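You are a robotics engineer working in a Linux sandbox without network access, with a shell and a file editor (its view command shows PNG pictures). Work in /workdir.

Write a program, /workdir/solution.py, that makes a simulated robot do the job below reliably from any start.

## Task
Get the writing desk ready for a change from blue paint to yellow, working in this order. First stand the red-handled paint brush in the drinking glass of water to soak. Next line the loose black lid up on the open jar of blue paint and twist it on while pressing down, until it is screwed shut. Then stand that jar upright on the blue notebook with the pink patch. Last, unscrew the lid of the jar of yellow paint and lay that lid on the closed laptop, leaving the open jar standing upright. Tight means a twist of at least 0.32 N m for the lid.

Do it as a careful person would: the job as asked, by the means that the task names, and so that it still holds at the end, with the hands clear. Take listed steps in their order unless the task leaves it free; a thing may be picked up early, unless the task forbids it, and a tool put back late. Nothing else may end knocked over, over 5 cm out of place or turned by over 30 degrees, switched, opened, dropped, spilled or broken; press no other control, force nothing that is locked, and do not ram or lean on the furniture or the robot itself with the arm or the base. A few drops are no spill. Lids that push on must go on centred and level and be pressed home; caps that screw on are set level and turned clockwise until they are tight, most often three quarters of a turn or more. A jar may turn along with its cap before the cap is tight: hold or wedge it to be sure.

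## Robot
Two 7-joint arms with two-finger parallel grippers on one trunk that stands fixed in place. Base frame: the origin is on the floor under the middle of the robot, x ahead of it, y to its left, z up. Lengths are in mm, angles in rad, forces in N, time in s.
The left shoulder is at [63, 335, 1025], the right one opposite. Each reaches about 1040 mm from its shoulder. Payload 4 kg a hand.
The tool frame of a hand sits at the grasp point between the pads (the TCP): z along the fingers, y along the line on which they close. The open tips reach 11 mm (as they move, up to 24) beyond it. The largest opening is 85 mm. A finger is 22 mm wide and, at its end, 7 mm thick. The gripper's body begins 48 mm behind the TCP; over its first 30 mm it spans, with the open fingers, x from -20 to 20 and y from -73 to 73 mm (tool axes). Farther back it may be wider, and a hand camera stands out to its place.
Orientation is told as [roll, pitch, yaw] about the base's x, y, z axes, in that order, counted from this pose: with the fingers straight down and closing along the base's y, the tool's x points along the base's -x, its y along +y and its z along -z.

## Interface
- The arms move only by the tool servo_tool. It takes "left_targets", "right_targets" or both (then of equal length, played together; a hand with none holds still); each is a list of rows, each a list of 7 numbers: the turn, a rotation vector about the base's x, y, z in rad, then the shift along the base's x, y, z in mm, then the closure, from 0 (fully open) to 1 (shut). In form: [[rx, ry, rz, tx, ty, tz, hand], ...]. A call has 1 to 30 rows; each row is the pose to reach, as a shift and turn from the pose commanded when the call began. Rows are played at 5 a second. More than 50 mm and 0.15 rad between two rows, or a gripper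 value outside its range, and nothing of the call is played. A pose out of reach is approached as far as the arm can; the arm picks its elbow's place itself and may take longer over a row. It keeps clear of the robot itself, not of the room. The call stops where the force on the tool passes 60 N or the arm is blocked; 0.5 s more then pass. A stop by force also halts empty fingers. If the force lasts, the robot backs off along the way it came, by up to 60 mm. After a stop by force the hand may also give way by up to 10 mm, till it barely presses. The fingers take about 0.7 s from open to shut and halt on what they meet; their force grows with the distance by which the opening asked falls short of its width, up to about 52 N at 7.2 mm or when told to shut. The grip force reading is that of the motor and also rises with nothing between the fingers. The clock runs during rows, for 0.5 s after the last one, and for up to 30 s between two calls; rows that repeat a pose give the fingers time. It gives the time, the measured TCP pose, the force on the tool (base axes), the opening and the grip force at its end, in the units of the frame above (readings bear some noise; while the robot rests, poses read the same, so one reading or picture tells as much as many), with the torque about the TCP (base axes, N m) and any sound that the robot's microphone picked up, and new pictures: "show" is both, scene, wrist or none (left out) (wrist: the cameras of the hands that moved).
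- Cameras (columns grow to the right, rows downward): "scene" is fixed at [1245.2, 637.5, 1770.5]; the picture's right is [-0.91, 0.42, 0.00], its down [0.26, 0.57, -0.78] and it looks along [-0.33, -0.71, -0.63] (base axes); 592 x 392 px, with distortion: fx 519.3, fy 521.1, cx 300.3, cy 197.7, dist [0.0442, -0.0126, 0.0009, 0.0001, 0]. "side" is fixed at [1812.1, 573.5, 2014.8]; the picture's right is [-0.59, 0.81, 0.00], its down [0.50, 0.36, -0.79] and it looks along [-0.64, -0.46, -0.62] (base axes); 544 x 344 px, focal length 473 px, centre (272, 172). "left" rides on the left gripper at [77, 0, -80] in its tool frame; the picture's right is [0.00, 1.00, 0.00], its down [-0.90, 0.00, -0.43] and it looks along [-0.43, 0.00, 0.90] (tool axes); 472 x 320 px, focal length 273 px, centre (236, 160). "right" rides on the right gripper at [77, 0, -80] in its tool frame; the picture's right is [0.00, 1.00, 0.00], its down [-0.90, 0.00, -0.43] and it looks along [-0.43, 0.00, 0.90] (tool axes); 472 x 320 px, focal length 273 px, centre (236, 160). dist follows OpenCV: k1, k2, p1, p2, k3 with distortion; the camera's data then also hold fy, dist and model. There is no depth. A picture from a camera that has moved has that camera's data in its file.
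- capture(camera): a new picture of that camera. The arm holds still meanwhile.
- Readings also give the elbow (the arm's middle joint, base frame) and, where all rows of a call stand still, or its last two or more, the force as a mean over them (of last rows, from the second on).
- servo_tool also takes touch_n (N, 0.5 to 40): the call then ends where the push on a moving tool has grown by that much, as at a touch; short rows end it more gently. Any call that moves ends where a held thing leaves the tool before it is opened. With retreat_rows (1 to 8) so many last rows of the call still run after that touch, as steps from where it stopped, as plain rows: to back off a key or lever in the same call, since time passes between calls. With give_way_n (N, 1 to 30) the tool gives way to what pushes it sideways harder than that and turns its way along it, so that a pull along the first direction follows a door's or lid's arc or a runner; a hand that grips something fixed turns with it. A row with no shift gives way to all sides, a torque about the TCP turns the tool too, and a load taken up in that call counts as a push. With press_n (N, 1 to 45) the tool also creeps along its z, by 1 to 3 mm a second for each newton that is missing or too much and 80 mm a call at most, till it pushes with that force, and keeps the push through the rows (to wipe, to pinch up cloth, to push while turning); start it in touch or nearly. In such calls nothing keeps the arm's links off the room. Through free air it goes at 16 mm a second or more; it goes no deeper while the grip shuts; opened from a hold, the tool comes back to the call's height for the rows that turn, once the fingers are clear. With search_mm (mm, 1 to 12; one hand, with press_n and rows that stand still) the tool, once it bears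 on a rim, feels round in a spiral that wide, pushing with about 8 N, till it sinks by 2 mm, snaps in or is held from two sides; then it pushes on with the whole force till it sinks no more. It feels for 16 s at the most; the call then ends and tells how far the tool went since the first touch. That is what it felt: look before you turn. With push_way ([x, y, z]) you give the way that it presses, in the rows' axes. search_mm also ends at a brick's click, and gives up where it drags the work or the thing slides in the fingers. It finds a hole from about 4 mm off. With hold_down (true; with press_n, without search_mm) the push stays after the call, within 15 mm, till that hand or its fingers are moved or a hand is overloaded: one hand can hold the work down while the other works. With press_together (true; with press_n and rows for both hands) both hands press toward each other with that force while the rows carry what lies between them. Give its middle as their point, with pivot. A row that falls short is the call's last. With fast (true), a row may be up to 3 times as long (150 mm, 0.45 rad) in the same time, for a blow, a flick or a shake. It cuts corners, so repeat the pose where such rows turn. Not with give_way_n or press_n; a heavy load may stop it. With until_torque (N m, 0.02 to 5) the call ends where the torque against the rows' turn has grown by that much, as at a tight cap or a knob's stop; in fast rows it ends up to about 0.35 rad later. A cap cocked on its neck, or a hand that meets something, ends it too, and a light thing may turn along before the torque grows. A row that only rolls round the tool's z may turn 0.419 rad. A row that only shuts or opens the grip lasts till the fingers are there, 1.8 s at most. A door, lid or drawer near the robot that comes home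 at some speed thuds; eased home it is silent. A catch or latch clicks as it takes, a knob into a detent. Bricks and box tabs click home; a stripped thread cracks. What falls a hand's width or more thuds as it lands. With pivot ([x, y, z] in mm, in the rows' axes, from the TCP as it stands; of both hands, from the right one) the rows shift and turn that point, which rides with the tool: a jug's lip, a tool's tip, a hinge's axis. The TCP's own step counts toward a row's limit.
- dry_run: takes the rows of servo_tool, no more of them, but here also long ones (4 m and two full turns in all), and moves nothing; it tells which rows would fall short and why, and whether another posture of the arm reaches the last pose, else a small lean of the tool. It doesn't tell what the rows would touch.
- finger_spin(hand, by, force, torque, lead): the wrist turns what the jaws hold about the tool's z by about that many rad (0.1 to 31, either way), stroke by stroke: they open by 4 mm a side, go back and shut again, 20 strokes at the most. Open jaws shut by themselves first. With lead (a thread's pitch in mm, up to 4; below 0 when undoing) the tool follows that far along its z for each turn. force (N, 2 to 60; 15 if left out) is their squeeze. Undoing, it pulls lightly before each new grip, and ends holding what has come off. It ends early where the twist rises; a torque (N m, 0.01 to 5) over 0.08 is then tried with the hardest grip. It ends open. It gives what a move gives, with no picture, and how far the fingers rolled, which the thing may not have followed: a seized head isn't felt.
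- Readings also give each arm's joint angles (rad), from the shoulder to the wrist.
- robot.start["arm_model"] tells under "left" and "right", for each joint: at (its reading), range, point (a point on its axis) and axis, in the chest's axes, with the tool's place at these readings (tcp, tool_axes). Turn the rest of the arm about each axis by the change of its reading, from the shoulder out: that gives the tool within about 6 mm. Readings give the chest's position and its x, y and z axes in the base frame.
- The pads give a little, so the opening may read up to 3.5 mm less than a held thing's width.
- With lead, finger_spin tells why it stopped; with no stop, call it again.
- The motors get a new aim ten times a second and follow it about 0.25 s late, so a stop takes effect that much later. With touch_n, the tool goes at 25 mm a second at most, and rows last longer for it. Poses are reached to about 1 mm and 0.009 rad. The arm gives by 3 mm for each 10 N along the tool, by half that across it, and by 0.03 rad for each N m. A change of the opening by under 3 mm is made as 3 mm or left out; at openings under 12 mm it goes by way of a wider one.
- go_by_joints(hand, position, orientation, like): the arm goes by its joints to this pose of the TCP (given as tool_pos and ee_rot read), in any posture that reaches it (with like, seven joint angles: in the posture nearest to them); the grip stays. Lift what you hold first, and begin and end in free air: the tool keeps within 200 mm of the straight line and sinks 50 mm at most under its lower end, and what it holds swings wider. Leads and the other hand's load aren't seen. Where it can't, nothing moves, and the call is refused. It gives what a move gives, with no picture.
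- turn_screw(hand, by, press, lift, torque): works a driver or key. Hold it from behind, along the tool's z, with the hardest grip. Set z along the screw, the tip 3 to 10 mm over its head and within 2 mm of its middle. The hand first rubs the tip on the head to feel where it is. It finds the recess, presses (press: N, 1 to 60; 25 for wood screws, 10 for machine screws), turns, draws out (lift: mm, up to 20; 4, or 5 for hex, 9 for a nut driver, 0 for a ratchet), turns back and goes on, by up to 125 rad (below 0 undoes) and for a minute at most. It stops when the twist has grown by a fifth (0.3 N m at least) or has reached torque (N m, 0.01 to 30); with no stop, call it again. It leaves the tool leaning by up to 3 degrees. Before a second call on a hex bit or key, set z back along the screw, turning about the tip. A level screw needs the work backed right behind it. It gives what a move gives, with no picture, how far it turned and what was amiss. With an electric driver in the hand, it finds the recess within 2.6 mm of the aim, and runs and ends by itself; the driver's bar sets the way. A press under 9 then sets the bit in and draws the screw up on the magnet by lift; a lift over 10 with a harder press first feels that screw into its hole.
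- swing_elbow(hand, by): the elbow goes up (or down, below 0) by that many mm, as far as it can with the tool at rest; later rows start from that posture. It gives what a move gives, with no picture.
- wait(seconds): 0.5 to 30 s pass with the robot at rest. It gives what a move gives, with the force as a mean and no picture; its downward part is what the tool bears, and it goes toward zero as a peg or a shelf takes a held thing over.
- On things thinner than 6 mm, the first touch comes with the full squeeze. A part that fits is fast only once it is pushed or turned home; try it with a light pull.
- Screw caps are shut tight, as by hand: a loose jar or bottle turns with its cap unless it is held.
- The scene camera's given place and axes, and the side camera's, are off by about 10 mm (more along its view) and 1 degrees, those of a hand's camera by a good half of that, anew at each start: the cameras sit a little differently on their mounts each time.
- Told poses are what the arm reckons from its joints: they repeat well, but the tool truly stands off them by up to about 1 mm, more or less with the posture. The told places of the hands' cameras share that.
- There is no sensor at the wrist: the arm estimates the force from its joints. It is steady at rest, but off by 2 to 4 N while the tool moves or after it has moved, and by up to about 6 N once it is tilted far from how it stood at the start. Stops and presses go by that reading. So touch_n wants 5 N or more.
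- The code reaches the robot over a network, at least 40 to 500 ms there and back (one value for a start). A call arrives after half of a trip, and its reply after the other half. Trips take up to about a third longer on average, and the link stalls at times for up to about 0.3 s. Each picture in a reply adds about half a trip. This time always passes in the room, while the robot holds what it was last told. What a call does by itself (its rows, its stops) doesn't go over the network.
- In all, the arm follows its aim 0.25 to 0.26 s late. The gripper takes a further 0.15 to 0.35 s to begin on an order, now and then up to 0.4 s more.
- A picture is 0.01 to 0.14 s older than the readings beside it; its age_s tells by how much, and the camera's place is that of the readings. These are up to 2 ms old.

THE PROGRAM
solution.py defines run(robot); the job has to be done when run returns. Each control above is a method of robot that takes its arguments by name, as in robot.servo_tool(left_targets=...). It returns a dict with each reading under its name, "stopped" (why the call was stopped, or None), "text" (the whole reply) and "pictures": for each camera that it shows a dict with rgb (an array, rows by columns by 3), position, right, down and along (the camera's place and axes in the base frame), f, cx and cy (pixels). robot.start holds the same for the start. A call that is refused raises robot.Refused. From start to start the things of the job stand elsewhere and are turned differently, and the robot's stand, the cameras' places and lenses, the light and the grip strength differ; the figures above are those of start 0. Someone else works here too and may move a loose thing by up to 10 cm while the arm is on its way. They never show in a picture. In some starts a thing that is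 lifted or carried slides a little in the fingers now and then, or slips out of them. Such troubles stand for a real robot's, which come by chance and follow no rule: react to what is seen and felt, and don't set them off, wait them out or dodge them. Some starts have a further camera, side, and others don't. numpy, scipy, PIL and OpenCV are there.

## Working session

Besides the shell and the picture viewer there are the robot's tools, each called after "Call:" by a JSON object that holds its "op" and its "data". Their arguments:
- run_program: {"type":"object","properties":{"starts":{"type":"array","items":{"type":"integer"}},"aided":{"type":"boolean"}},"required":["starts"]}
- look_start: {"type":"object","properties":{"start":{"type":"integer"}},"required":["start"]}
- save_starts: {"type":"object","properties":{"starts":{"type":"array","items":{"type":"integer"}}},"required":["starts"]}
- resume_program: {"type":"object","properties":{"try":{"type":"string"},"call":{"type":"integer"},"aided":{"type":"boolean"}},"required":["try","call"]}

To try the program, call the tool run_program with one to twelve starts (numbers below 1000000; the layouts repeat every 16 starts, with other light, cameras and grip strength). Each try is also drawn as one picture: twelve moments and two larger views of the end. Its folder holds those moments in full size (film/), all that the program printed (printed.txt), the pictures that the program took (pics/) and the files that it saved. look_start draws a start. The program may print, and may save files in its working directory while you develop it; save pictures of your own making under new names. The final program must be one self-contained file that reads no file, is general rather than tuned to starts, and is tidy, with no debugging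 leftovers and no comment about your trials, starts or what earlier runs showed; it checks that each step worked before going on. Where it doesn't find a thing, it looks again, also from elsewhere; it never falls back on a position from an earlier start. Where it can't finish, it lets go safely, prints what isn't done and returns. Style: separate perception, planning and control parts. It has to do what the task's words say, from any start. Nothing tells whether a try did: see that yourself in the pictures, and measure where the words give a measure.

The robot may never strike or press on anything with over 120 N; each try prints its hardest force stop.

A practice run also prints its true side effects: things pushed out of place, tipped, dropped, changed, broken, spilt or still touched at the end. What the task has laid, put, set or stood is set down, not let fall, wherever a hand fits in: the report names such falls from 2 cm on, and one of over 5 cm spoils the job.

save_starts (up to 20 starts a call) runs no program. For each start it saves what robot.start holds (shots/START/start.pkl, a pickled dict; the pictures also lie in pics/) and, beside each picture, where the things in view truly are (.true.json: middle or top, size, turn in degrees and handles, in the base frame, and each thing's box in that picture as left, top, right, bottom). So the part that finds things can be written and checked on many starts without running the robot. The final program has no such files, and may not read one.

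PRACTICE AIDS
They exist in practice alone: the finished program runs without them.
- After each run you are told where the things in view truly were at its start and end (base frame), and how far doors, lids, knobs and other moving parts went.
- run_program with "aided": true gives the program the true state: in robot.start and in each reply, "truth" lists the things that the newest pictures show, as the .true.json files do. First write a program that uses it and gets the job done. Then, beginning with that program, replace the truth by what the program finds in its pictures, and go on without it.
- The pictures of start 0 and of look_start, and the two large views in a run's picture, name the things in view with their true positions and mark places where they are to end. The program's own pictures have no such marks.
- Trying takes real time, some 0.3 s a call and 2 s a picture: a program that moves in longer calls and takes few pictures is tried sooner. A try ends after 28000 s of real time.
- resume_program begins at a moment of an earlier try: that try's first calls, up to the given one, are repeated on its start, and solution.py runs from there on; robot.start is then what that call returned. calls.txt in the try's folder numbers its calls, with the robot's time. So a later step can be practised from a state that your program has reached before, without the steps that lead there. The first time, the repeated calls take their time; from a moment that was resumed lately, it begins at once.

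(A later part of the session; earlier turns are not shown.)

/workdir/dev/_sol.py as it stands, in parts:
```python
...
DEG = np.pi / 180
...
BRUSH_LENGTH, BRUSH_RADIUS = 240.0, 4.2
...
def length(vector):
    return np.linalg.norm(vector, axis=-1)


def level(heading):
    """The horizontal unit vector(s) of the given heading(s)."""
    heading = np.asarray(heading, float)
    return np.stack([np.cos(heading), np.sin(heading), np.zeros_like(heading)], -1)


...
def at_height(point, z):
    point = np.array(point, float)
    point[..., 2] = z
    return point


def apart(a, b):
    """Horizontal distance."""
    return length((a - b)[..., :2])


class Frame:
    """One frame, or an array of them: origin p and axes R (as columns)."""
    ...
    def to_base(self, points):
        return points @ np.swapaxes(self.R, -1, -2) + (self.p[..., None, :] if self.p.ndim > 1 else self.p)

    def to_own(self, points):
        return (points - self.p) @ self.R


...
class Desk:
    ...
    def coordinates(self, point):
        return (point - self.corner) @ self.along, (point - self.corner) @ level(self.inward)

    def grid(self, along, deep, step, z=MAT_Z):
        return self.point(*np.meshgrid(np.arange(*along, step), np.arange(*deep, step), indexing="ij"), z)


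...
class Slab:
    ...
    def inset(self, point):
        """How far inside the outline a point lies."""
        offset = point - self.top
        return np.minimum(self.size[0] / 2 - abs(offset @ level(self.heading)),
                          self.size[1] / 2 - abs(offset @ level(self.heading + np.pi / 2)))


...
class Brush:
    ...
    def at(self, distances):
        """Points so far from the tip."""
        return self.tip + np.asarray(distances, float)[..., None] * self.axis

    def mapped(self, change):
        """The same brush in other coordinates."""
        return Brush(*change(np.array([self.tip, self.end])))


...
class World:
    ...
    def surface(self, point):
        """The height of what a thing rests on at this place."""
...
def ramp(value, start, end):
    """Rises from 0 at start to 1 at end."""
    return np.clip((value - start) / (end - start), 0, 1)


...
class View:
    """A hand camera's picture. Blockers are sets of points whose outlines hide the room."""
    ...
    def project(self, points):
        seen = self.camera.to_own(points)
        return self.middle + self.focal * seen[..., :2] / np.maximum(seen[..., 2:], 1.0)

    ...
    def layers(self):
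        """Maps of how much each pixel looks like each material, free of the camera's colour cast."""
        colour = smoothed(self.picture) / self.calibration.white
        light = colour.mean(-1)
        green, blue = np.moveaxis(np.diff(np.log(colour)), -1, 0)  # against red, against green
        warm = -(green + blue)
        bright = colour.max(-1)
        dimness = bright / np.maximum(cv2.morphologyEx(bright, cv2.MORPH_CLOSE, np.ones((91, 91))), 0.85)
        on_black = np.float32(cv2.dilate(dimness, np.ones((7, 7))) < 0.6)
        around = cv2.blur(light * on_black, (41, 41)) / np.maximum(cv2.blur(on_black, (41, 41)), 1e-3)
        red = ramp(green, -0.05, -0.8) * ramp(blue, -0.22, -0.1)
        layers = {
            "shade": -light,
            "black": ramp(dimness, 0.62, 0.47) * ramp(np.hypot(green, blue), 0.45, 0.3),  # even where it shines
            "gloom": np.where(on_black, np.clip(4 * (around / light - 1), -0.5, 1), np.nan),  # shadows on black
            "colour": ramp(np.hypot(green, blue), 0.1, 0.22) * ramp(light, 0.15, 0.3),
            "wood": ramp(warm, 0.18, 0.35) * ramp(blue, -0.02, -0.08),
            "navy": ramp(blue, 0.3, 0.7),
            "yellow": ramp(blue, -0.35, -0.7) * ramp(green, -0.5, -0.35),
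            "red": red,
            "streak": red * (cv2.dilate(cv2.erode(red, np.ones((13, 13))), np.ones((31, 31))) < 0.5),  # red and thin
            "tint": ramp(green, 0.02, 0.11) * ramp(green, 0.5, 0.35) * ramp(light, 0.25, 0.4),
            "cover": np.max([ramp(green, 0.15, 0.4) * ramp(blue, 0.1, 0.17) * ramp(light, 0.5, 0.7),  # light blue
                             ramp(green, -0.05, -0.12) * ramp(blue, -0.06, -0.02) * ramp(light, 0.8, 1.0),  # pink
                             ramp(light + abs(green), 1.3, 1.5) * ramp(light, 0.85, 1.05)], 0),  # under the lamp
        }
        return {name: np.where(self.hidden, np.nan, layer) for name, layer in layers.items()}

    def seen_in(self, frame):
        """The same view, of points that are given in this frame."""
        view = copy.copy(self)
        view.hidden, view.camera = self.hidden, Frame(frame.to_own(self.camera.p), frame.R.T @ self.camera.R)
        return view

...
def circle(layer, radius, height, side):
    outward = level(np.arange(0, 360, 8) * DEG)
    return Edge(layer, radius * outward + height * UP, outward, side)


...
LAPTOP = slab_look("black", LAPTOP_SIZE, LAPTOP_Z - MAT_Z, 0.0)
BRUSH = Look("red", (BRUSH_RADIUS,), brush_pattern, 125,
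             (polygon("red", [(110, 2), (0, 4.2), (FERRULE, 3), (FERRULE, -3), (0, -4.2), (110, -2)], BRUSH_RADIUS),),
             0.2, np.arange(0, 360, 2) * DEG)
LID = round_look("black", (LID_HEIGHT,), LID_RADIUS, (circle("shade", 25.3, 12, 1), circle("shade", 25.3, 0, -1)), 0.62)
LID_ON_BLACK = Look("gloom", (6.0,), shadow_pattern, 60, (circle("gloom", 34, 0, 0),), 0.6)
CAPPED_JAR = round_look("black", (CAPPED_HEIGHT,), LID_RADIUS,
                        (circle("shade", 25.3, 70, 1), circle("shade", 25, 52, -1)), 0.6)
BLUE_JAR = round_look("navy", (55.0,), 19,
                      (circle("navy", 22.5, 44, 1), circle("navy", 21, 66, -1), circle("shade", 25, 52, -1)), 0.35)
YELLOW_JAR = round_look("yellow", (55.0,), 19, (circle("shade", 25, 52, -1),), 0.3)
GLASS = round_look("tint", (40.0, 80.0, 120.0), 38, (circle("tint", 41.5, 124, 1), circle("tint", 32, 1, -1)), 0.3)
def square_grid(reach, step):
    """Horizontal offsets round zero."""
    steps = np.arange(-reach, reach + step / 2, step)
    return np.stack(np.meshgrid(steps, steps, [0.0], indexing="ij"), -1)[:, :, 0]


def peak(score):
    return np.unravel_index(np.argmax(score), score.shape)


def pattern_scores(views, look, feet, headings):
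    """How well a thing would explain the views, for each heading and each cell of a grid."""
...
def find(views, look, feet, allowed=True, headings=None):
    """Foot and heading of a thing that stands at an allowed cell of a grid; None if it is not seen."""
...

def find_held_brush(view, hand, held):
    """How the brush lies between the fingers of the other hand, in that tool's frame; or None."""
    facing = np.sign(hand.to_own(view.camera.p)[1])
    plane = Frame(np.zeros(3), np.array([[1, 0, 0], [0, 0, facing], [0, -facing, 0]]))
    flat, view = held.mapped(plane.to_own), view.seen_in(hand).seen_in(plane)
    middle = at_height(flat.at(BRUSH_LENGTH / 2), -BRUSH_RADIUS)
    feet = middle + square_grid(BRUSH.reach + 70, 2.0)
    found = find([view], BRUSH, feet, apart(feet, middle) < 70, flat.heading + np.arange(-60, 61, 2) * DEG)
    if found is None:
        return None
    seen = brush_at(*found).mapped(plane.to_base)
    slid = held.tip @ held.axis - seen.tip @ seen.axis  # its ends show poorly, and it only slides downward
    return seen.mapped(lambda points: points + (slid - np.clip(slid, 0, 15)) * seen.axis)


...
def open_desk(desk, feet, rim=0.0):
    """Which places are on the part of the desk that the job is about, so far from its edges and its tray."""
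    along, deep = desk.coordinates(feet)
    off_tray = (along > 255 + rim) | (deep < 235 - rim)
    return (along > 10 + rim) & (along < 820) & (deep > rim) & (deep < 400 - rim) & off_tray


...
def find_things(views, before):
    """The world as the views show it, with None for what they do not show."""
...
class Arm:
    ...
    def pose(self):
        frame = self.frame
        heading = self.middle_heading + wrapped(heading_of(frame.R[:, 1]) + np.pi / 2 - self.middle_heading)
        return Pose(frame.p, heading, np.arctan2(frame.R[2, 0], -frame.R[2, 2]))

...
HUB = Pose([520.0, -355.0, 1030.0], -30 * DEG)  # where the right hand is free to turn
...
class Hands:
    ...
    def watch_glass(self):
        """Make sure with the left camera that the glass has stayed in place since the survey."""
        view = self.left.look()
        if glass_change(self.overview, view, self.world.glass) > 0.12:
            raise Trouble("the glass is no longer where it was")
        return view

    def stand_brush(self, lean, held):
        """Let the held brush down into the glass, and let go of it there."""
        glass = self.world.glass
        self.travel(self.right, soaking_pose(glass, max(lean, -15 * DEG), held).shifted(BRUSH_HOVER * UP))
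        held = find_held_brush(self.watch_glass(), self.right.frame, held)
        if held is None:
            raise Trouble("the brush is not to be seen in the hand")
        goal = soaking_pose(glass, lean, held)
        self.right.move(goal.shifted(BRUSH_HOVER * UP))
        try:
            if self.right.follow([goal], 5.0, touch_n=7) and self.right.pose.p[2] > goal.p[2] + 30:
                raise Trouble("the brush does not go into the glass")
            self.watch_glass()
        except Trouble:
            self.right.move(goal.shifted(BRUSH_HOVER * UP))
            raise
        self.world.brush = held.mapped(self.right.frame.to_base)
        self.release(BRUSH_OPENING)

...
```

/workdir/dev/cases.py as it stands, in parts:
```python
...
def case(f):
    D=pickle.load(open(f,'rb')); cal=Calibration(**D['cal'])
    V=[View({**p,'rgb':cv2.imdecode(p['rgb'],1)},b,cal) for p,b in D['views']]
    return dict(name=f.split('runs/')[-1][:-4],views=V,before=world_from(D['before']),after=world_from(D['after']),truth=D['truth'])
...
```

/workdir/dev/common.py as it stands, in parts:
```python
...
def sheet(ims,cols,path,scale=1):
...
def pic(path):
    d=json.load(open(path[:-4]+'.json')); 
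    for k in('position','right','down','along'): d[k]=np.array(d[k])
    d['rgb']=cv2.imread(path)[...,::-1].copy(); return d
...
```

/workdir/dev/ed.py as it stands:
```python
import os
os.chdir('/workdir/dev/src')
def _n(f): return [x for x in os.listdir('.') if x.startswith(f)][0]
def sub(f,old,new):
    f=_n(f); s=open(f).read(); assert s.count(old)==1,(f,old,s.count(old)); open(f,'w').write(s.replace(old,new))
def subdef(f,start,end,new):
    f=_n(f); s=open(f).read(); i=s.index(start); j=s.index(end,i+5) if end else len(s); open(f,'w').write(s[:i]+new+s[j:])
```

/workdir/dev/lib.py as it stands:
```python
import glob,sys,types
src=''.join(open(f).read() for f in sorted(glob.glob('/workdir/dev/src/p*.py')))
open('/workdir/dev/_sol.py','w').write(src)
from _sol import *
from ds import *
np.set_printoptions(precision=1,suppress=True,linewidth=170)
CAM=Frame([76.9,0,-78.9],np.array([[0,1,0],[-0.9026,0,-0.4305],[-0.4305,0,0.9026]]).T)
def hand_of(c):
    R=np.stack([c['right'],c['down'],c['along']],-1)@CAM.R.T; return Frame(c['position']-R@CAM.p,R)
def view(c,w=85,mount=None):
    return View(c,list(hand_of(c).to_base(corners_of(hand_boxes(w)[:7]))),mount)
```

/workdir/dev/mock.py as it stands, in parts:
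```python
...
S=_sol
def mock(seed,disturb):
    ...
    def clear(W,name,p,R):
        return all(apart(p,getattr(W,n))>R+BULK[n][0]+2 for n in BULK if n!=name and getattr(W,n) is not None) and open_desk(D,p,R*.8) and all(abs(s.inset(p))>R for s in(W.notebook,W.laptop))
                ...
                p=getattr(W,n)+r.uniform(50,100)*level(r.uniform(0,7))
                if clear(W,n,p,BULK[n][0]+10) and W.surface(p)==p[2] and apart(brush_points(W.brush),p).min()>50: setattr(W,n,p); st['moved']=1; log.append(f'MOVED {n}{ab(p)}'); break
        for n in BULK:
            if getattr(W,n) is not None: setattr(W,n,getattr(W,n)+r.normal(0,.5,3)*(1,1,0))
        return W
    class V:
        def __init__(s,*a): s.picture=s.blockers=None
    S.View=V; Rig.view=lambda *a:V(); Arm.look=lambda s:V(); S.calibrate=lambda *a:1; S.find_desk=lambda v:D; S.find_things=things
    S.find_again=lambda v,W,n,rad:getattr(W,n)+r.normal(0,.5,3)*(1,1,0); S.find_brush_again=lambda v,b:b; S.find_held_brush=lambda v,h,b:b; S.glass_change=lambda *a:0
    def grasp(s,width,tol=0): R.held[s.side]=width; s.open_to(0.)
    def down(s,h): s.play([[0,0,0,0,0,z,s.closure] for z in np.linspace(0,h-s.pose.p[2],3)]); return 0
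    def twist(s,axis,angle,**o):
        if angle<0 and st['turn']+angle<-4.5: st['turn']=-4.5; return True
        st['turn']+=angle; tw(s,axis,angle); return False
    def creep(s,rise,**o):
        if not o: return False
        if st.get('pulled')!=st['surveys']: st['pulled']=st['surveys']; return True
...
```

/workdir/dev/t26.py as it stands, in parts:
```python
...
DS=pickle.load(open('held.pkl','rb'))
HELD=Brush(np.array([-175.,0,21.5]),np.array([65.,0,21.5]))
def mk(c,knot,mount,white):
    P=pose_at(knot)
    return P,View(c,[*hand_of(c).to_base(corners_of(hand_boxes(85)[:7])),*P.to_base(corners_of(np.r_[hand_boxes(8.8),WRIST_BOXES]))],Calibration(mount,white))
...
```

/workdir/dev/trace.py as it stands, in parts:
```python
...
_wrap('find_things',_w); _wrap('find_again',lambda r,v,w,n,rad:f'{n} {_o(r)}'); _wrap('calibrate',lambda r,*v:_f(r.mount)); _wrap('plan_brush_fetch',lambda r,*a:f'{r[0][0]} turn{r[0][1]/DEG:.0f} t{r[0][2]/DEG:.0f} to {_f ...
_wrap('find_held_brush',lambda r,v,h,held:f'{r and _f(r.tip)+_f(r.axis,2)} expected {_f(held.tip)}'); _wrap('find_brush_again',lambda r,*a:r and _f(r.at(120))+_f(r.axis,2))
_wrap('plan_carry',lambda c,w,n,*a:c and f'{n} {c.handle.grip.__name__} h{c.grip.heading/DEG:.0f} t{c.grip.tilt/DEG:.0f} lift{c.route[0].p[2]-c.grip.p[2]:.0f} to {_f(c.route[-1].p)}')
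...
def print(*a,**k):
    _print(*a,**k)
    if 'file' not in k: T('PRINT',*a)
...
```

View /workdir/view/held.png

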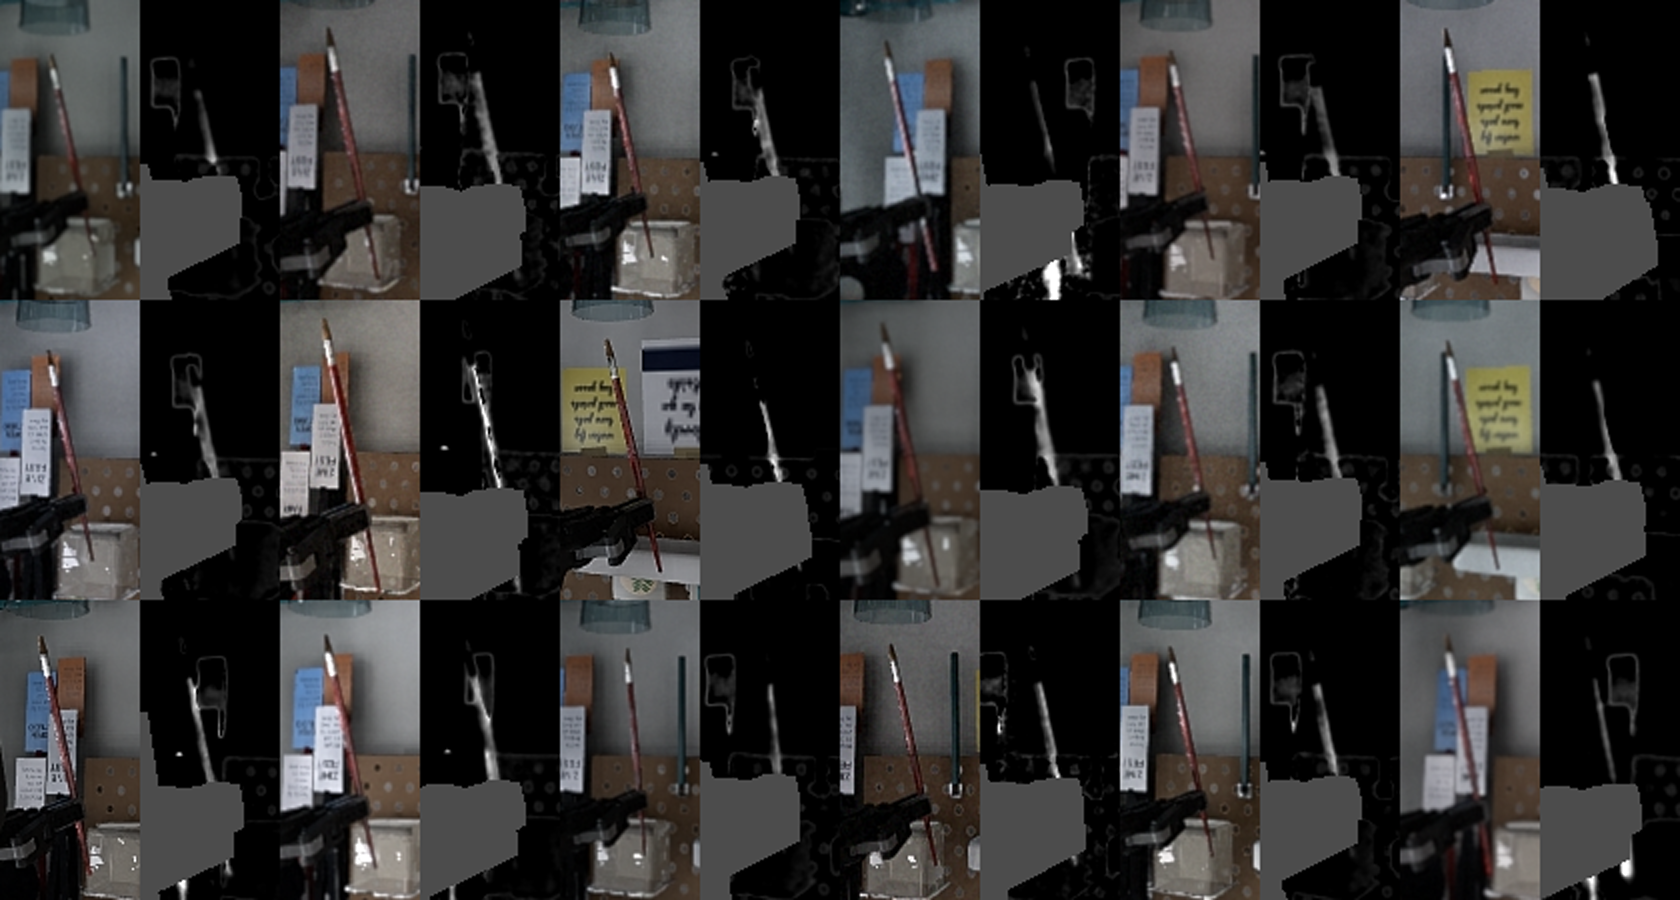

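```bash
cd /workdir/dev; cat > t27.py <<'E'
from t26 import *
PS=S.pattern_scores
def score(v,P,constrain):
    facing=np.sign(P.to_own(v.camera.p)[1]); plane=Frame(np.zeros(3),np.array([[1,0,0],[0,0,facing],[0,-facing,0]]))
    flat,w=HELD.mapped(plane.to_own),v.seen_in(P).seen_in(plane)
    middle=at_height(flat.at(120),-BRUSH_RADIUS); feet=middle+square_grid(BRUSH.reach+70,2.)
    H=flat.heading+np.arange(-60,61,2)*DEG
    s=PS([w],BRUSH,feet,H)*(apart(feet,middle)<70)
    off=(at_height(flat.at(175),0)-feet)
    ok=np.array([(abs(off@level(h+np.pi/2))<14)&(abs(off@level(h)-55)<30) for h in H])
    return s.max(),(s*ok).max()
for name,c,knot,mount,white in DS:
    L=sorted(f for f in glob.glob(f'/workdir/runs/{name}/pics/*_left.png') if '000_' not in f)
    P,v=mk(c,knot,mount,white); P,v0=mk(pic(L[4]),knot,mount,white)
    print(name,'with %.2f %.2f'%score(v,P,1),' without %.2f %.2f'%score(v0,P,1))
E
export OMP_NUM_THREADS=1; python3 t27.py; cat cases.py
```

```text
021_start1064 with 0.40 0.40  without 0.07 0.06
030_start2002 with 0.40 0.40  without 0.06 0.04
030_start2021 with 0.38 0.38  without 0.07 0.03
030_start2036 with 0.27 0.27  without 0.15 0.07
030_start2057 with 0.48 0.48  without 0.09 0.06
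030_start2065 with 0.66 0.66  without 0.03 0.02
030_start2092 with 0.55 0.55  without 0.09 0.05
030_start2110 with 0.30 0.30  without 0.07 0.05
030_start2127 with 0.22 0.22  without 0.05 0.03
031_start3008 with 0.35 0.35  without 0.08 0.05
031_start3026 with 0.31 0.31  without 0.08 0.06
031_start3044 with 0.23 0.15  without 0.22 0.06
031_start3061 with 0.25 0.25  without 0.09 0.05
032_start3073 with 0.41 0.41  without 0.02 0.02
032_start3110 with 0.29 0.29  without 0.09 0.06
032_start3161 with 0.40 0.40  without 0.06 0.04
032_start3178 with 0.37 0.37  without 0.02 0.01
032_start3195 with 0.45 0.45  without 0.08 0.06
032_start3229 with 0.38 0.38  without 0.08 0.03
033_start3091 with 0.31 0.31  without 0.02 0.02
033_start3127 with 0.36 0.36  without 0.09 0.07
033_start3144 with 0.40 0.40  without 0.08 0.07
033_start3212 with 0.28 0.28  without 0.09 0.04
033_start3246 with 0.39 0.39  without 0.08 0.05
033_start3263 with 0.34 0.34  without 0.08 0.04
041_start4071 with 0.18 0.18  without 0.14 0.10
from lib import *
import _sol
def world_from(d):
    d=dict(d); d['desk']=Desk(**d['desk'])
    for k,c in(('notebook',Slab),('laptop',Slab),('brush',Brush)): d[k]=d[k] and c(**d[k])
    return World(**d)
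def case(f):
    D=pickle.load(open(f,'rb')); cal=Calibration(**D['cal'])
    V=[View({**p,'rgb':cv2.imdecode(p['rgb'],1)},b,cal) for p,b in D['views']]
    return dict(name=f.split('runs/')[-1][:-4],views=V,before=world_from(D['before']),after=world_from(D['after']),truth=D['truth'])
def old_cases():
    f='/workdir/dev/old_cases.pkl'
    if not os.path.exists(f):
        out=[]
        for D in ALL():
            R=[s for s in D['shots'] if s['side']=='right']; raw=[view(D['start']['right'])]+[view(s['pic'],s['w']) for s in R[:6]]
            m=calibrate(raw); V=[view(s['pic'],s['w'],m) for s in R]; k=find_desk(V[:6])
            out.append((D['name'],[(s['pic'],s['w']) for s in R[1:6]],(m.mount,m.white),(k.corner,k.inward),list(D['truth'].values())))
        P=[pic(f'/workdir/runs/015_start7/pics/{n}_right.png') for n in('160','162','164','166','169')]; m=calibrate([view(p) for p in P]); k=find_desk([view(p,85,m) for p in P])
        out.append(('sheen',[(p,85) for p in P],(m.mount,m.white),(k.corner,k.inward),[dict(name='lid',centre=[557,-527,837]),dict(name='lid',centre=[786,-234,826]),dict(name='drinking glass',centre=[717,-435,823]),dict(name='paint jar',centre=[557,-527,806]),dict(name='paint jar',centre=[786,-234,795])]))
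        pickle.dump(out,open(f,'wb'))
    for n,P,m,k,T in pickle.load(open(f,'rb')):
        yield dict(name=n,views=[view(p,w,Calibration(*m)) for p,w in P],before=World(Desk(*k)),truth=T)
def margins(c,looks):
    W=World(c['before'].desk); V=c['views']
    for name,look,size,h in(('notebook',NOTEBOOK,NOTEBOOK_SIZE,NOTEBOOK_Z),('laptop',LAPTOP,LAPTOP_SIZE,LAPTOP_Z)):
        s=c.get('after') and getattr(c['after'],name)
        if not s:
            f=find(V,look,W.desk.grid((-100,1100),(-100,460),6)); s=f and Slab(at_height(f[0],h),f[1],size)
        setattr(W,name,s)
    feet=W.desk.grid((-40,960),(-40,460),3); feet[...,2]=W.surface(feet); ok=open_desk(W.desk,feet)
    T={(t['name'],tuple(t['centre'])):t for t in c['truth'] if 'centre' in t}.values(); C=lambda n,g=lambda p:True:[np.array(t['centre'],float) for t in T if t['name']==n and g(t['centre'])]
    caps=C('lid',lambda p:p[2]>810); opens=[j for j in C('paint jar') if not any(apart(j,k)<10 for k in caps)]
    tr={'CAPPED_JAR':caps,'LID':C('lid',lambda p:p[2]<782),'GLASS':C('drinking glass'),'BLUE_JAR':opens if len(caps)<2 and caps and caps[0][2]<830 else [],'YELLOW_JAR':opens if caps and len(caps)==1 and caps[0][2]>830 else []}
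    o=''
    for n in looks:
        S=pattern_scores(V,getattr(_sol,n),feet,[0.])[0]*ok; far=np.ones(S.shape,bool)
        for p in tr[n]+(opens if n in('CAPPED_JAR','LID') else [])+(caps if n=='LID' else []): far&=apart(feet,p)>50
        F=S*far; o+=f' {n[:4]} '+'/'.join(f'{S[apart(feet,p)<6].max():.2f}' for p in tr[n])+f' x{F.max():.2f}@'+'%d,%d'%W.desk.coordinates(feet[peak(F)])
    return c['name'][-18:]+o
```

```bash
cd /workdir/dev; python3 - <<'E'
from ed import *
sub('p2','''            "red": red,
''','''            "ruddy": -green,
            "red": red,
''')
subdef('p2','def find_held_brush(','    if found is None:\n        return None\n    seen =','''def find_held_brush(before, after, hand, held):
    """How the brush lies between the fingers of the other hand, in that tool's frame; or None.

    So thin a thing shows best by what has turned redder since an earlier view from the same pose.
    """
    facing = np.sign(hand.to_own(after.camera.p)[1])
    plane = Frame(np.zeros(3), np.array([[1, 0, 0], [0, 0, facing], [0, -facing, 0]]))
    flat, view = held.mapped(plane.to_own), after.seen_in(hand).seen_in(plane)
    view.layers = {"red": ramp(after.layers["ruddy"] - before.layers["ruddy"], 0.04, 0.4)}
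    middle = at_height(flat.at(BRUSH_LENGTH / 2), -BRUSH_RADIUS)
    feet = middle + square_grid(BRUSH.reach + 70, 2.0)
    found = find([view], BRUSH, feet, apart(feet, middle) < 70, flat.heading + np.arange(-60, 61, 2) * DEG)
''')
E
cat > t28.py <<'E'
from t26 import *
F=S.find; ims=[]
def f(views,look,feet,allowed,H):
    sc.append((pattern_scores(views,look,feet,H)*allowed).max()); lay.append(views[0].layers['red']); return F(views,look,feet,allowed,H)
S.find=f
for name,c,knot,mount,white in DS:
    L=sorted(f for f in glob.glob(f'/workdir/runs/{name}/pics/*_left.png') if '000_' not in f)
    P,v=mk(c,knot,mount,white); hub=HUB.knot; sc=[]; lay=[]
    pics=[pic(x) for x in L]; k=[i for i,p in enumerate(pics) if (p['rgb']==c['rgb']).all()][0]
    v0=mk(pics[k-1],hub,mount,white)[1]; v1=mk(pics[3],hub,mount,white)[1]
    b=find_held_brush(v0,v,P,HELD); find_held_brush(v1,mk(pics[4],knot,mount,white)[1],P,HELD)
    print(name,k,'%.2f  none %.2f'%tuple(sc),b and b.tip,b and (100*b.axis).round(),'moved %.1f'%length(pics[k-1]['position']-c['position']))
    u=v.project(P.to_base(HELD.at(120))).astype(int); x0,y0=max(u[0]-35,0),max(u[1]-75,0)
    im=c['rgb'].copy()
    if b: 
        for q in v.project(P.to_base(b.at([0,240]))): cv2.circle(im,tuple(np.int32(q+.5)),2,(0,255,0),1)
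    ims.append(np.hstack([im[y0:y0+150,x0:x0+70],np.uint8(np.dstack([np.nan_to_num(lay[0],nan=.3)]*3)*255)[y0:y0+150,x0:x0+70]]))
sheet(ims[-18:],6,'/workdir/view/held.png',2)
E
export OMP_NUM_THREADS=1; python3 t28.py
```

```text
021_start1064 6 0.51  none 0.02 [-174.9    0.    21.2] [100.   0.  -0.] moved 0.5
030_start2002 10 0.64  none 0.04 [-174.6    0.    25.5] [100.   0.  -2.] moved 0.1
030_start2021 7 0.71  none 0.03 [-175.     0.    23.8] [100.   0.  -0.] moved 0.1
030_start2036 7 0.73  none 0.03 [-175.4    0.    19.7] [100.   0.   2.] moved 0.1
030_start2057 20 0.60  none 0.03 [-174.5    0.    23.9] [100.   0.  -2.] moved 0.2
030_start2065 6 0.87  none 0.02 [-175.5    0.    20.7] [100.   0.   2.] moved 0.2
030_start2092 5 0.85  none 0.12 [-175.     0.    21.4] [100.   0.   0.] moved 0.0
030_start2110 6 0.58  none 0.03 [-175.    0.   23.] [100.   0.   0.] moved 0.2
030_start2127 6 0.51  none 0.01 [-175.1    0.    21.1] [100.   0.   0.] moved 0.1
031_start3008 7 0.66  none 0.03 [-175.1    0.    22. ] [100.   0.   0.] moved 0.1
031_start3026 6 0.53  none 0.02 [-174.5    0.    24.8] [100.   0.  -2.] moved 0.1
031_start3044 6 0.63  none 0.10 [-175.5    0.    16.4] [100.   0.   3.] moved 0.1
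031_start3061 6 0.48  none 0.02 [-175.1    0.    20.5] [100.   0.   0.] moved 0.1
032_start3073 7 0.74  none 0.02 [-174.6    0.    21.3] [100.   0.  -2.] moved 0.2
032_start3110 6 0.49  none 0.02 [-174.4    0.    23.7] [100.   0.  -3.] moved 0.4
032_start3161 6 0.60  none 0.03 [-175.1    0.    20.7] [100.   0.   1.] moved 0.1
032_start3178 6 0.81  none 0.00 [-174.6    0.    23.5] [100.   0.  -2.] moved 0.1
032_start3195 6 0.64  none 0.01 [-174.2    0.    23.5] [100.   0.  -4.] moved 0.1
032_start3229 7 0.70  none 0.02 [-175.3    0.    21.4] [100.   0.   1.] moved 0.4
033_start3091 5 0.59  none 0.00 [-174.6    0.    23.3] [100.   0.  -2.] moved 0.5
033_start3127 5 0.80  none 0.15 [-179.3    0.    15.1] [100.   0.  -1.] moved 0.5
033_start3144 6 0.58  none 0.03 [-174.6    0.    22.4] [100.   0.  -2.] moved 0.1
033_start3212 5 0.54  none 0.03 [-171.3    0.    43.5] [ 99.   0. -11.] moved 0.2
033_start3246 6 0.70  none 0.10 [-174.6    0.    24.3] [100.   0.  -2.] moved 0.1
033_start3263 6 0.65  none 0.03 [-175.1    0.    21.8] [100.   0.   0.] moved 0.1
041_start4071 5 0.61  none 0.02 [-180.8    0.    18.7] [100.   0.   0.] moved 0.4
```

View /workdir/view/held.png

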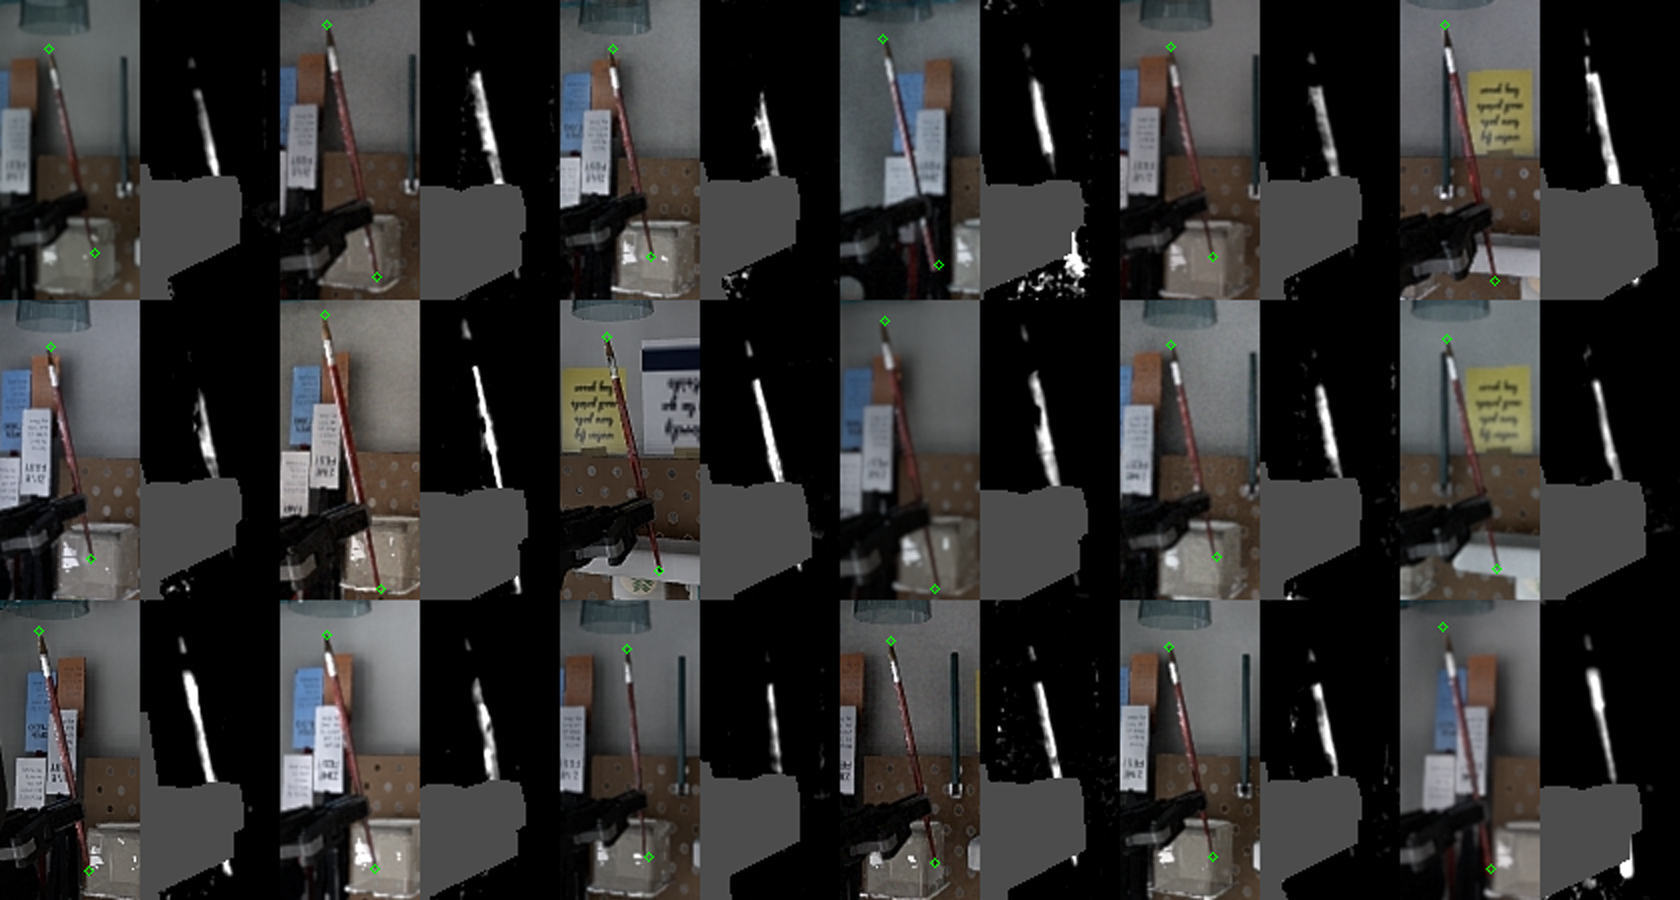

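```bash
cd /workdir/dev; python3 - <<'E'
from ed import *
sub('p5','find_held_brush(self.watch_glass(), self.right.frame, held)','find_held_brush(self.overview, self.watch_glass(), self.right.frame, held)')
E
sed -i "s/_wrap('find_held_brush',lambda r,v,h,held/_wrap('find_held_brush',lambda r,v0,v,h,held/" trace.py; sed -i 's/S.find_held_brush=lambda v,h,b:b/S.find_held_brush=lambda v0,v,h,b:b/' mock.py
cat > t29.py <<'E'
"""margins of all detectors: t29.py blur noise sat pattern"""
from cases import *
import _sol as S, collections
blur,noise,sat=map(float,sys.argv[1:4]); rng=np.random.default_rng(0)
def sharp(rgb):
    g=np.float32(rgb).mean(-1); return np.percentile(abs(cv2.GaussianBlur(g,(0,0),.7)-cv2.GaussianBlur(g,(0,0),1.4)),99)/np.percentile(abs(cv2.GaussianBlur(g,(0,0),2.8)-cv2.GaussianBlur(g,(0,0),5.6)),99)
def degrade(v):
    x=np.float32(v.picture['rgb'])
    if blur: x=cv2.GaussianBlur(x,(0,0),blur)
    m=x.mean(-1,keepdims=True); x=m+sat*(x-m)+rng.normal(0,noise,x.shape)
    return View({**v.picture,'rgb':np.uint8(x.clip(0,255))},v.blockers,v.calibration)
names={id(getattr(S,n)):n for n in 'NOTEBOOK LAPTOP BRUSH LID LID_ON_BLACK CAPPED_JAR BLUE_JAR YELLOW_JAR GLASS'.split()}
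PS=S.pattern_scores; F=S.find; log=[]
def ps(*a): last[:]=[PS(*a)]; return last[0]
def f(views,look,feet,allowed=True,headings=None):
    r=F(views,look,feet,allowed,headings); log.append((names[id(look)],r is not None,(last[0]*allowed).max())); return r
last=[]; S.pattern_scores=ps; S.find=f
PK=S.peak; FS=S.find_standing_brush
def fs(views,glass):
    def pk(s):
        i=PK(s); log.append(['STAND',None,sys._getframe(1).f_locals['redness'][i]]); return i
    S.peak=pk; r=FS(views,glass); S.peak=PK; log[-1][1]=r is not None; return r
S.find_standing_brush=fs
for r in sorted(glob.glob('/workdir/runs/'+sys.argv[4])):
    hit=collections.defaultdict(list); miss=collections.defaultdict(list); notes=[]
    fs_=sorted(glob.glob(r+'/survey*.pkl'))
    if len(fs_)>7: fs_=fs_[:4]+fs_[-3:]
    for p in fs_:
        c=case(p); log.clear(); V=[degrade(v) for v in c['views']]; w=find_things(V,c['before']); a=c['after']
        for n,ok,s in log: (hit if ok else miss)[n].append(s)
        for n in('glass','blue_jar','yellow_jar','lid','brush','notebook','laptop'):
            g=lambda x:x if x is None or isinstance(x,np.ndarray) else x.top if isinstance(x,Slab) else x.at(180)
            x,y=g(getattr(w,n)),g(getattr(a,n))
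            if (x is None)!=(y is None) or x is not None and length(x-y)>(15 if n=='brush' else 4): notes.append(f'{p[-6:-4]}{n}:'+('lost' if x is None else 'new' if y is None else '%.0f'%length(x-y)))
    print(r[-4:],'s%.2f'%np.mean([sharp(v.picture['rgb']) for v in V]),' '.join(f"{n[:3]+n[-1]} {min(hit[n],default=0)*100:.0f}"+(f"/{max(miss[n])*100:.0f}" if miss[n] else '') for n in [*names.values(),'STAND']),*notes,flush=True)
E
export OMP_NUM_THREADS=1; python3 -c "import lib"; (python3 t29.py 0 0 1 '03[123]_start*' > /tmp/a.txt 2>&1 & sleep 5; python3 t29.py 1.0 3 0.85 '03[123]_start*' > /tmp/b.txt 2>&1; wait); echo "thresholds NOT45 LAP45 BRU20 LID62 LIDK60 CAP60 BLU35 YEL30 GLA30 STA45"; cat /tmp/a.txt; echo; cat /tmp/b.txt
```

```text
thresholds NOT45 LAP45 BRU20 LID62 LIDK60 CAP60 BLU35 YEL30 GLA30 STA45
3008 s0.51 NOTK 74 LAPP 77 BRUH 40 LIDD 91/31 LIDK 108 CAPR 71 BLUR 77/0 YELR 99/0 GLAS 46 STAD 81/2
3026 s0.97 NOTK 75 LAPP 90 BRUH 57 LIDD 94/32 LIDK 86 CAPR 68 BLUR 98/2 YELR 100/2 GLAS 40 STAD 64/8
3044 s0.81 NOTK 74 LAPP 89 BRUH 51 LIDD 92/52 LIDK 86 CAPR 61/60 BLUR 82/6 YELR 99/2 GLAS 45 STAD 86/6
3061 s0.55 NOTK 75 LAPP 91 BRUH 41 LIDD 94/30 LIDK 89 CAPR 76 BLUR 97/1 YELR 99/1 GLAS 41 STAD 82/8
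3073 s0.91 NOTK 76 LAPP 85 BRUH 52 LIDD 95/32 LIDK 96 CAPR 73 BLUR 81/4 YELR 99/2 GLAS 45 STAD 87/1
3110 s0.50 NOTK 74 LAPP 84 BRUH 39 LIDD 93/30 LIDK 83 CAPR 70 BLUR 97/0 YELR 99/0 GLAS 41 STAD 61/11
3161 s0.95 NOTK 73 LAPP 85 BRUH 54 LIDD 92/29 LIDK 91 CAPR 65 BLUR 89/7 YELR 98/2 GLAS 48 STAD 84/3
3178 s0.84 NOTK 74 LAPP 76 BRUH 49 LIDD 93/29 LIDK 92 CAPR 67 BLUR 98/5 YELR 100/2 GLAS 41 STAD 85/7
3195 s0.71 NOTK 75 LAPP 89 BRUH 44 LIDD 92/35 LIDK 87 CAPR 62 BLUR 89/1 YELR 98/1 GLAS 44 STAD 78/3
3229 s0.94 NOTK 74 LAPP 88 BRUH 55 LIDD 91/32 LIDK 75 CAPR 64 BLUR 99/2 YELR 99/1 GLAS 40 STAD 77/16
3091 s0.60 NOTK 76 LAPP 82 BRUH 41 LIDD 93/35 LIDK 83 CAPR 76 BLUR 99/3 YELR 97/1 GLAS 43 STAD 87/4
3127 s0.73 NOTK 94 LAPP 77 BRUH 49 LIDD 93 LIDK 0 CAPR 91 BLUR 97 YELR 0/1 GLAS 47 STAD 82/6
3144 s0.66 NOTK 75 LAPP 83 BRUH 48 LIDD 93/32 LIDK 83 CAPR 64 BLUR 96/3 YELR 100/1 GLAS 46 STAD 91/9
3212 s0.55 NOTK 75 LAPP 91 BRUH 40 LIDD 94/28 LIDK 98 CAPR 68 BLUR 98/0 YELR 97/1 GLAS 44 STAD 83/8
3246 s0.76 NOTK 73 LAPP 76 BRUH 50 LIDD 94/33 LIDK 81 CAPR 74 BLUR 85/4 YELR 99/1 GLAS 44 STAD 92/5
3263 s0.67 NOTK 74 LAPP 68 BRUH 42 LIDD 93/57 LIDK 91 CAPR 61/60 BLUR 99/1 YELR 97/1 GLAS 43 STAD 80/14

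3008 s0.36 NOTK 73 LAPP 75 BRUH 30 LIDD 92/43 LIDK 106 CAPR 69 BLUR 71/0 YELR 92/1 GLAS 37 STAD 78/4
3026 s0.50 NOTK 73 LAPP 87 BRUH 21 LIDD 95/36 LIDK 78 CAPR 67 BLUR 93/1 YELR 93/1 GLAS 31/30 STAD 65/17 03glass:lost 03brush:170 05glass:lost 05brush:170
3044 s0.46 NOTK 72 LAPP 86 BRUH 43 LIDD 65/52 LIDK 87 CAPR 61/59 BLUR 77/3 YELR 97/1 GLAS 33 STAD 83/9 05blue_jar:lost 05yellow_jar:lost 05lid:new
3061 s0.37 NOTK 74 LAPP 89 BRUH 35 LIDD 95/42 LIDK 89 CAPR 72 BLUR 92/1 YELR 84/0 GLAS 33 STAD 75/12 04glass:4
3073 s0.49 NOTK 75 LAPP 81 BRUH 45 LIDD 95/39 LIDK 92 CAPR 70 BLUR 75/1 YELR 97/2 GLAS 36 STAD 76/4
3110 s0.35 NOTK 70 LAPP 80 BRUH 31 LIDD 93/43 LIDK 82 CAPR 68 BLUR 92/0 YELR 84/0 GLAS 34 STAD 55/15
3161 s0.50 NOTK 69 LAPP 79 BRUH 47 LIDD 93/43 LIDK 90 CAPR 64 BLUR 85/3 YELR 84/1 GLAS 40 STAD 77/4
3178 s0.47 NOTK 72 LAPP 74 BRUH 41 LIDD 94/43 LIDK 87 CAPR 66 BLUR 94/1 YELR 91/0 GLAS 32 STAD 75/11
3195 s0.43 NOTK 75 LAPP 86 BRUH 39 LIDD 92/56 LIDK 85/26 CAPR 61/60 BLUR 85/0 YELR 91/1 GLAS 37 STAD 77/4 02brush:17 05blue_jar:lost 05yellow_jar:lost
3229 s0.50 NOTK 72 LAPP 84 BRUH 45 LIDD 91/42 LIDK 70 CAPR 62 BLUR 94/0 YELR 95/1 GLAS 34 STAD 72/15
3091 s0.39 NOTK 75 LAPP 79 BRUH 36 LIDD 92/34 LIDK 80 CAPR 74 BLUR 94/1 YELR 97/1 GLAS 34 STAD 80/9
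3127 s0.43 NOTK 93 LAPP 75 BRUH 43 LIDD 81 LIDK 0 CAPR 87 BLUR 90 YELR 0/1 GLAS 36 STAD 78/7
3144 s0.41 NOTK 73 LAPP 80 BRUH 38 LIDD 93/44 LIDK 83 CAPR 63 BLUR 92/0 YELR 89/0 GLAS 36 STAD 82/10
3212 s0.38 NOTK 74 LAPP 87 BRUH 33 LIDD 93/32 LIDK 97 CAPR 66 BLUR 96/1 YELR 95/2 GLAS 34 STAD 74/16
3246 s0.45 NOTK 71 LAPP 75 BRUH 43 LIDD 95/47 LIDK 72 CAPR 71 BLUR 76/1 YELR 92/0 GLAS 37 STAD 88/13
3263 s0.42 NOTK 73 LAPP 65 BRUH 37 LIDD 93/37 LIDK 93 CAPR 60 BLUR 96/1 YELR 96/1 GLAS 34 STAD 75/15 06blue_jar:new
```

```bash
cd /workdir/dev; cat > t30.py <<'E'
"""true vs false scores: t30.py blur noise sat"""
from cases import *
import _sol as S, collections
blur,noise,sat=map(float,sys.argv[1:4]); rng=np.random.default_rng(0)
def degrade(v):
    x=np.float32(v.picture['rgb'])
    if blur: x=cv2.GaussianBlur(x,(0,0),blur)
    m=x.mean(-1,keepdims=True); x=m+sat*(x-m)+rng.normal(0,noise,x.shape)
    return View({**v.picture,'rgb':np.uint8(x.clip(0,255))},v.blockers,v.calibration)
for r in sorted(glob.glob('/workdir/runs/03[123]_start*')):
    fs_=sorted(glob.glob(r+'/survey*.pkl')); R=collections.defaultdict(list)
    if len(fs_)>7: fs_=fs_[:4]+fs_[-3:]
    for p in fs_:
        c=case(p); W=c['after']; V=[degrade(v) for v in c['views']]
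        if W.blue_jar is None or W.yellow_jar is None: continue
        feet=W.desk.grid((-40,960),(-40,460),3); feet[...,2]=W.surface(feet); ok=open_desk(W.desk,feet,18)&(W.laptop.inset(feet)<-15)
        away=ok&(apart(feet,W.blue_jar)>50)&(apart(feet,W.yellow_jar)>50)
        at=lambda s:'%d,%d'%W.desk.coordinates(feet[peak(s)])
        s=pattern_scores(V,CAPPED_JAR,feet,[0.])[0]*ok
        for n in W.capped: R[n[0]].append((s[apart(feet,getattr(W,n))<6].max(),p[-6:-4]))
        R['x'].append((-(s*away).max(),p[-6:-4]+'@'+at(s*away)))
        s=pattern_scores(V,GLASS,feet,[0.])[0]*away
        R['g'].append((s.max(),p[-6:-4])); s=s*(apart(feet,W.glass)>60); R['gx'].append((-s.max(),p[-6:-4]+'@'+at(s)))
    print(r[-4:],*[f'{k} {abs(min(R[k])[0]):.2f} #{min(R[k])[1]} ' for k in('b','y','x','g','gx') if R[k]],flush=True)
E
export OMP_NUM_THREADS=1; (python3 t30.py 0 0 1 > /tmp/a.txt 2>&1 & sleep 5; python3 t30.py 1.0 3 0.85 > /tmp/b.txt 2>&1; wait); cat /tmp/a.txt; echo; cat /tmp/b.txt; cat lv.py
```

```text
3008 b 0.67 #07  y 0.84 #06  x 0.57 #02@50,160  g 0.46 #04  gx 0.15 #07@74,71 
3026 b 0.67 #06  y 0.87 #01  x 0.44 #03@50,160  g 0.40 #05  gx 0.16 #01@305,314 
3044 b 0.60 #05  y 0.87 #05  x 0.48 #02@182,104  g 0.45 #03  gx 0.21 #07@73,76 
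3061 b 0.75 #05  y 0.92 #03  x 0.49 #04@50,155  g 0.41 #06  gx 0.18 #01@305,320 
3073 b 0.73 #07  y 0.92 #02  x 0.49 #08@53,161  g 0.45 #04  gx 0.13 #06@77,70 
3110 b 0.69 #05  y 0.83 #01  x 0.63 #02@41,64  g 0.41 #03  gx 0.16 #01@293,320 
3161 b 0.64 #06  y 0.85 #06  x 0.50 #02@50,167  g 0.48 #03  gx 0.17 #06@76,71 
3178 b 0.65 #05  y 0.86 #04  x 0.60 #06@44,65  g 0.41 #03  gx 0.16 #01@527,329 
3195 b 0.59 #05  y 0.84 #02  x 0.49 #02@182,104  g 0.44 #03  gx 0.14 #04@98,116 
3229 b 0.62 #07  y 0.83 #01  x 0.52 #05@275,269  g 0.40 #04  gx 0.24 #03@317,335 
3091 b 0.74 #05  y 0.92 #04  x 0.45 #04@49,161  g 0.43 #02  gx 0.17 #04@413,323 
3127 y 0.91 #16  x 0.48 #02@47,157  g 0.47 #02  gx 0.15 #02@74,77 
3144 b 0.62 #05  y 0.76 #01  x 0.42 #02@50,161  g 0.46 #05  gx 0.14 #03@302,248 
3212 b 0.66 #05  y 0.89 #03  x 0.51 #03@44,59  g 0.44 #02  gx 0.23 #01@311,329 
3246 b 0.73 #06  y 0.90 #01  x 0.47 #06@50,157  g 0.44 #04  gx 0.16 #03@323,299 
3263 b 0.58 #05  y 0.85 #01  x 0.68 #02@40,68  g 0.43 #05  gx 0.19 #07@74,77 

3008 b 0.66 #07  y 0.80 #06  x 0.62 #01@49,155  g 0.37 #04  gx 0.16 #03@77,70 
3026 b 0.66 #05  y 0.82 #01  x 0.50 #06@50,158  g 0.30 #05  gx 0.16 #04@76,76 
3044 b 0.59 #05  y 0.82 #05  x 0.51 #04@49,161  g 0.33 #03  gx 0.24 #07@76,77 
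3061 b 0.71 #05  y 0.85 #03  x 0.51 #04@50,155  g 0.33 #04  gx 0.16 #05@76,70 
3073 b 0.70 #07  y 0.86 #04  x 0.55 #07@53,163  g 0.36 #04  gx 0.16 #04@76,80 
3110 b 0.66 #05  y 0.78 #01  x 0.51 #04@50,155  g 0.34 #06  gx 0.14 #05@76,73 
3161 b 0.63 #06  y 0.82 #06  x 0.56 #01@50,160  g 0.40 #05  gx 0.18 #07@77,80 
3178 b 0.64 #05  y 0.83 #01  x 0.59 #03@44,65  g 0.32 #05  gx 0.16 #03@80,76 
3195 b 0.57 #05  y 0.79 #05  x 0.49 #01@53,160  g 0.37 #03  gx 0.15 #01@77,74 
3229 b 0.60 #07  y 0.78 #01  x 0.54 #07@49,155  g 0.34 #07  gx 0.21 #03@317,335 
3091 b 0.72 #05  y 0.87 #04  x 0.50 #04@49,161  g 0.34 #02  gx 0.15 #04@76,74 
3127 y 0.87 #15  x 0.53 #02@50,160  g 0.36 #02  gx 0.18 #02@76,76 
3144 b 0.62 #05  y 0.68 #01  x 0.45 #06@50,161  g 0.36 #06  gx 0.15 #03@76,76 
3212 b 0.64 #05  y 0.82 #02  x 0.49 #03@44,56  g 0.34 #02  gx 0.19 #01@311,329 
3246 b 0.70 #06  y 0.83 #01  x 0.52 #06@50,157  g 0.37 #04  gx 0.15 #05@80,73 
3263 b 0.58 #05  y 0.80 #01  x 0.68 #02@41,65  g 0.34 #03  gx 0.22 #07@74,77 
from cases import *
# lv.py layer nviews files... : rows of (rgb, layer) for the first views
layer=sys.argv[1]; idx=eval(sys.argv[2]); rows=[]
for f in sys.argv[3:]:
    c=case('/workdir/runs/'+f+'.pkl'); row=[]
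    for i in idx:
        v=c['views'][i]; L=np.nan_to_num(v.layers[layer],nan=0.3)
        row+=[v.picture['rgb'][...,::-1],cv2.cvtColor(np.uint8(L.clip(0,1)*255),cv2.COLOR_GRAY2BGR)]
    rows.append(np.hstack(row))
cv2.imwrite('/workdir/view/a.png',cv2.resize(np.vstack(rows),None,fx=.85,fy=.85,interpolation=cv2.INTER_AREA))
```

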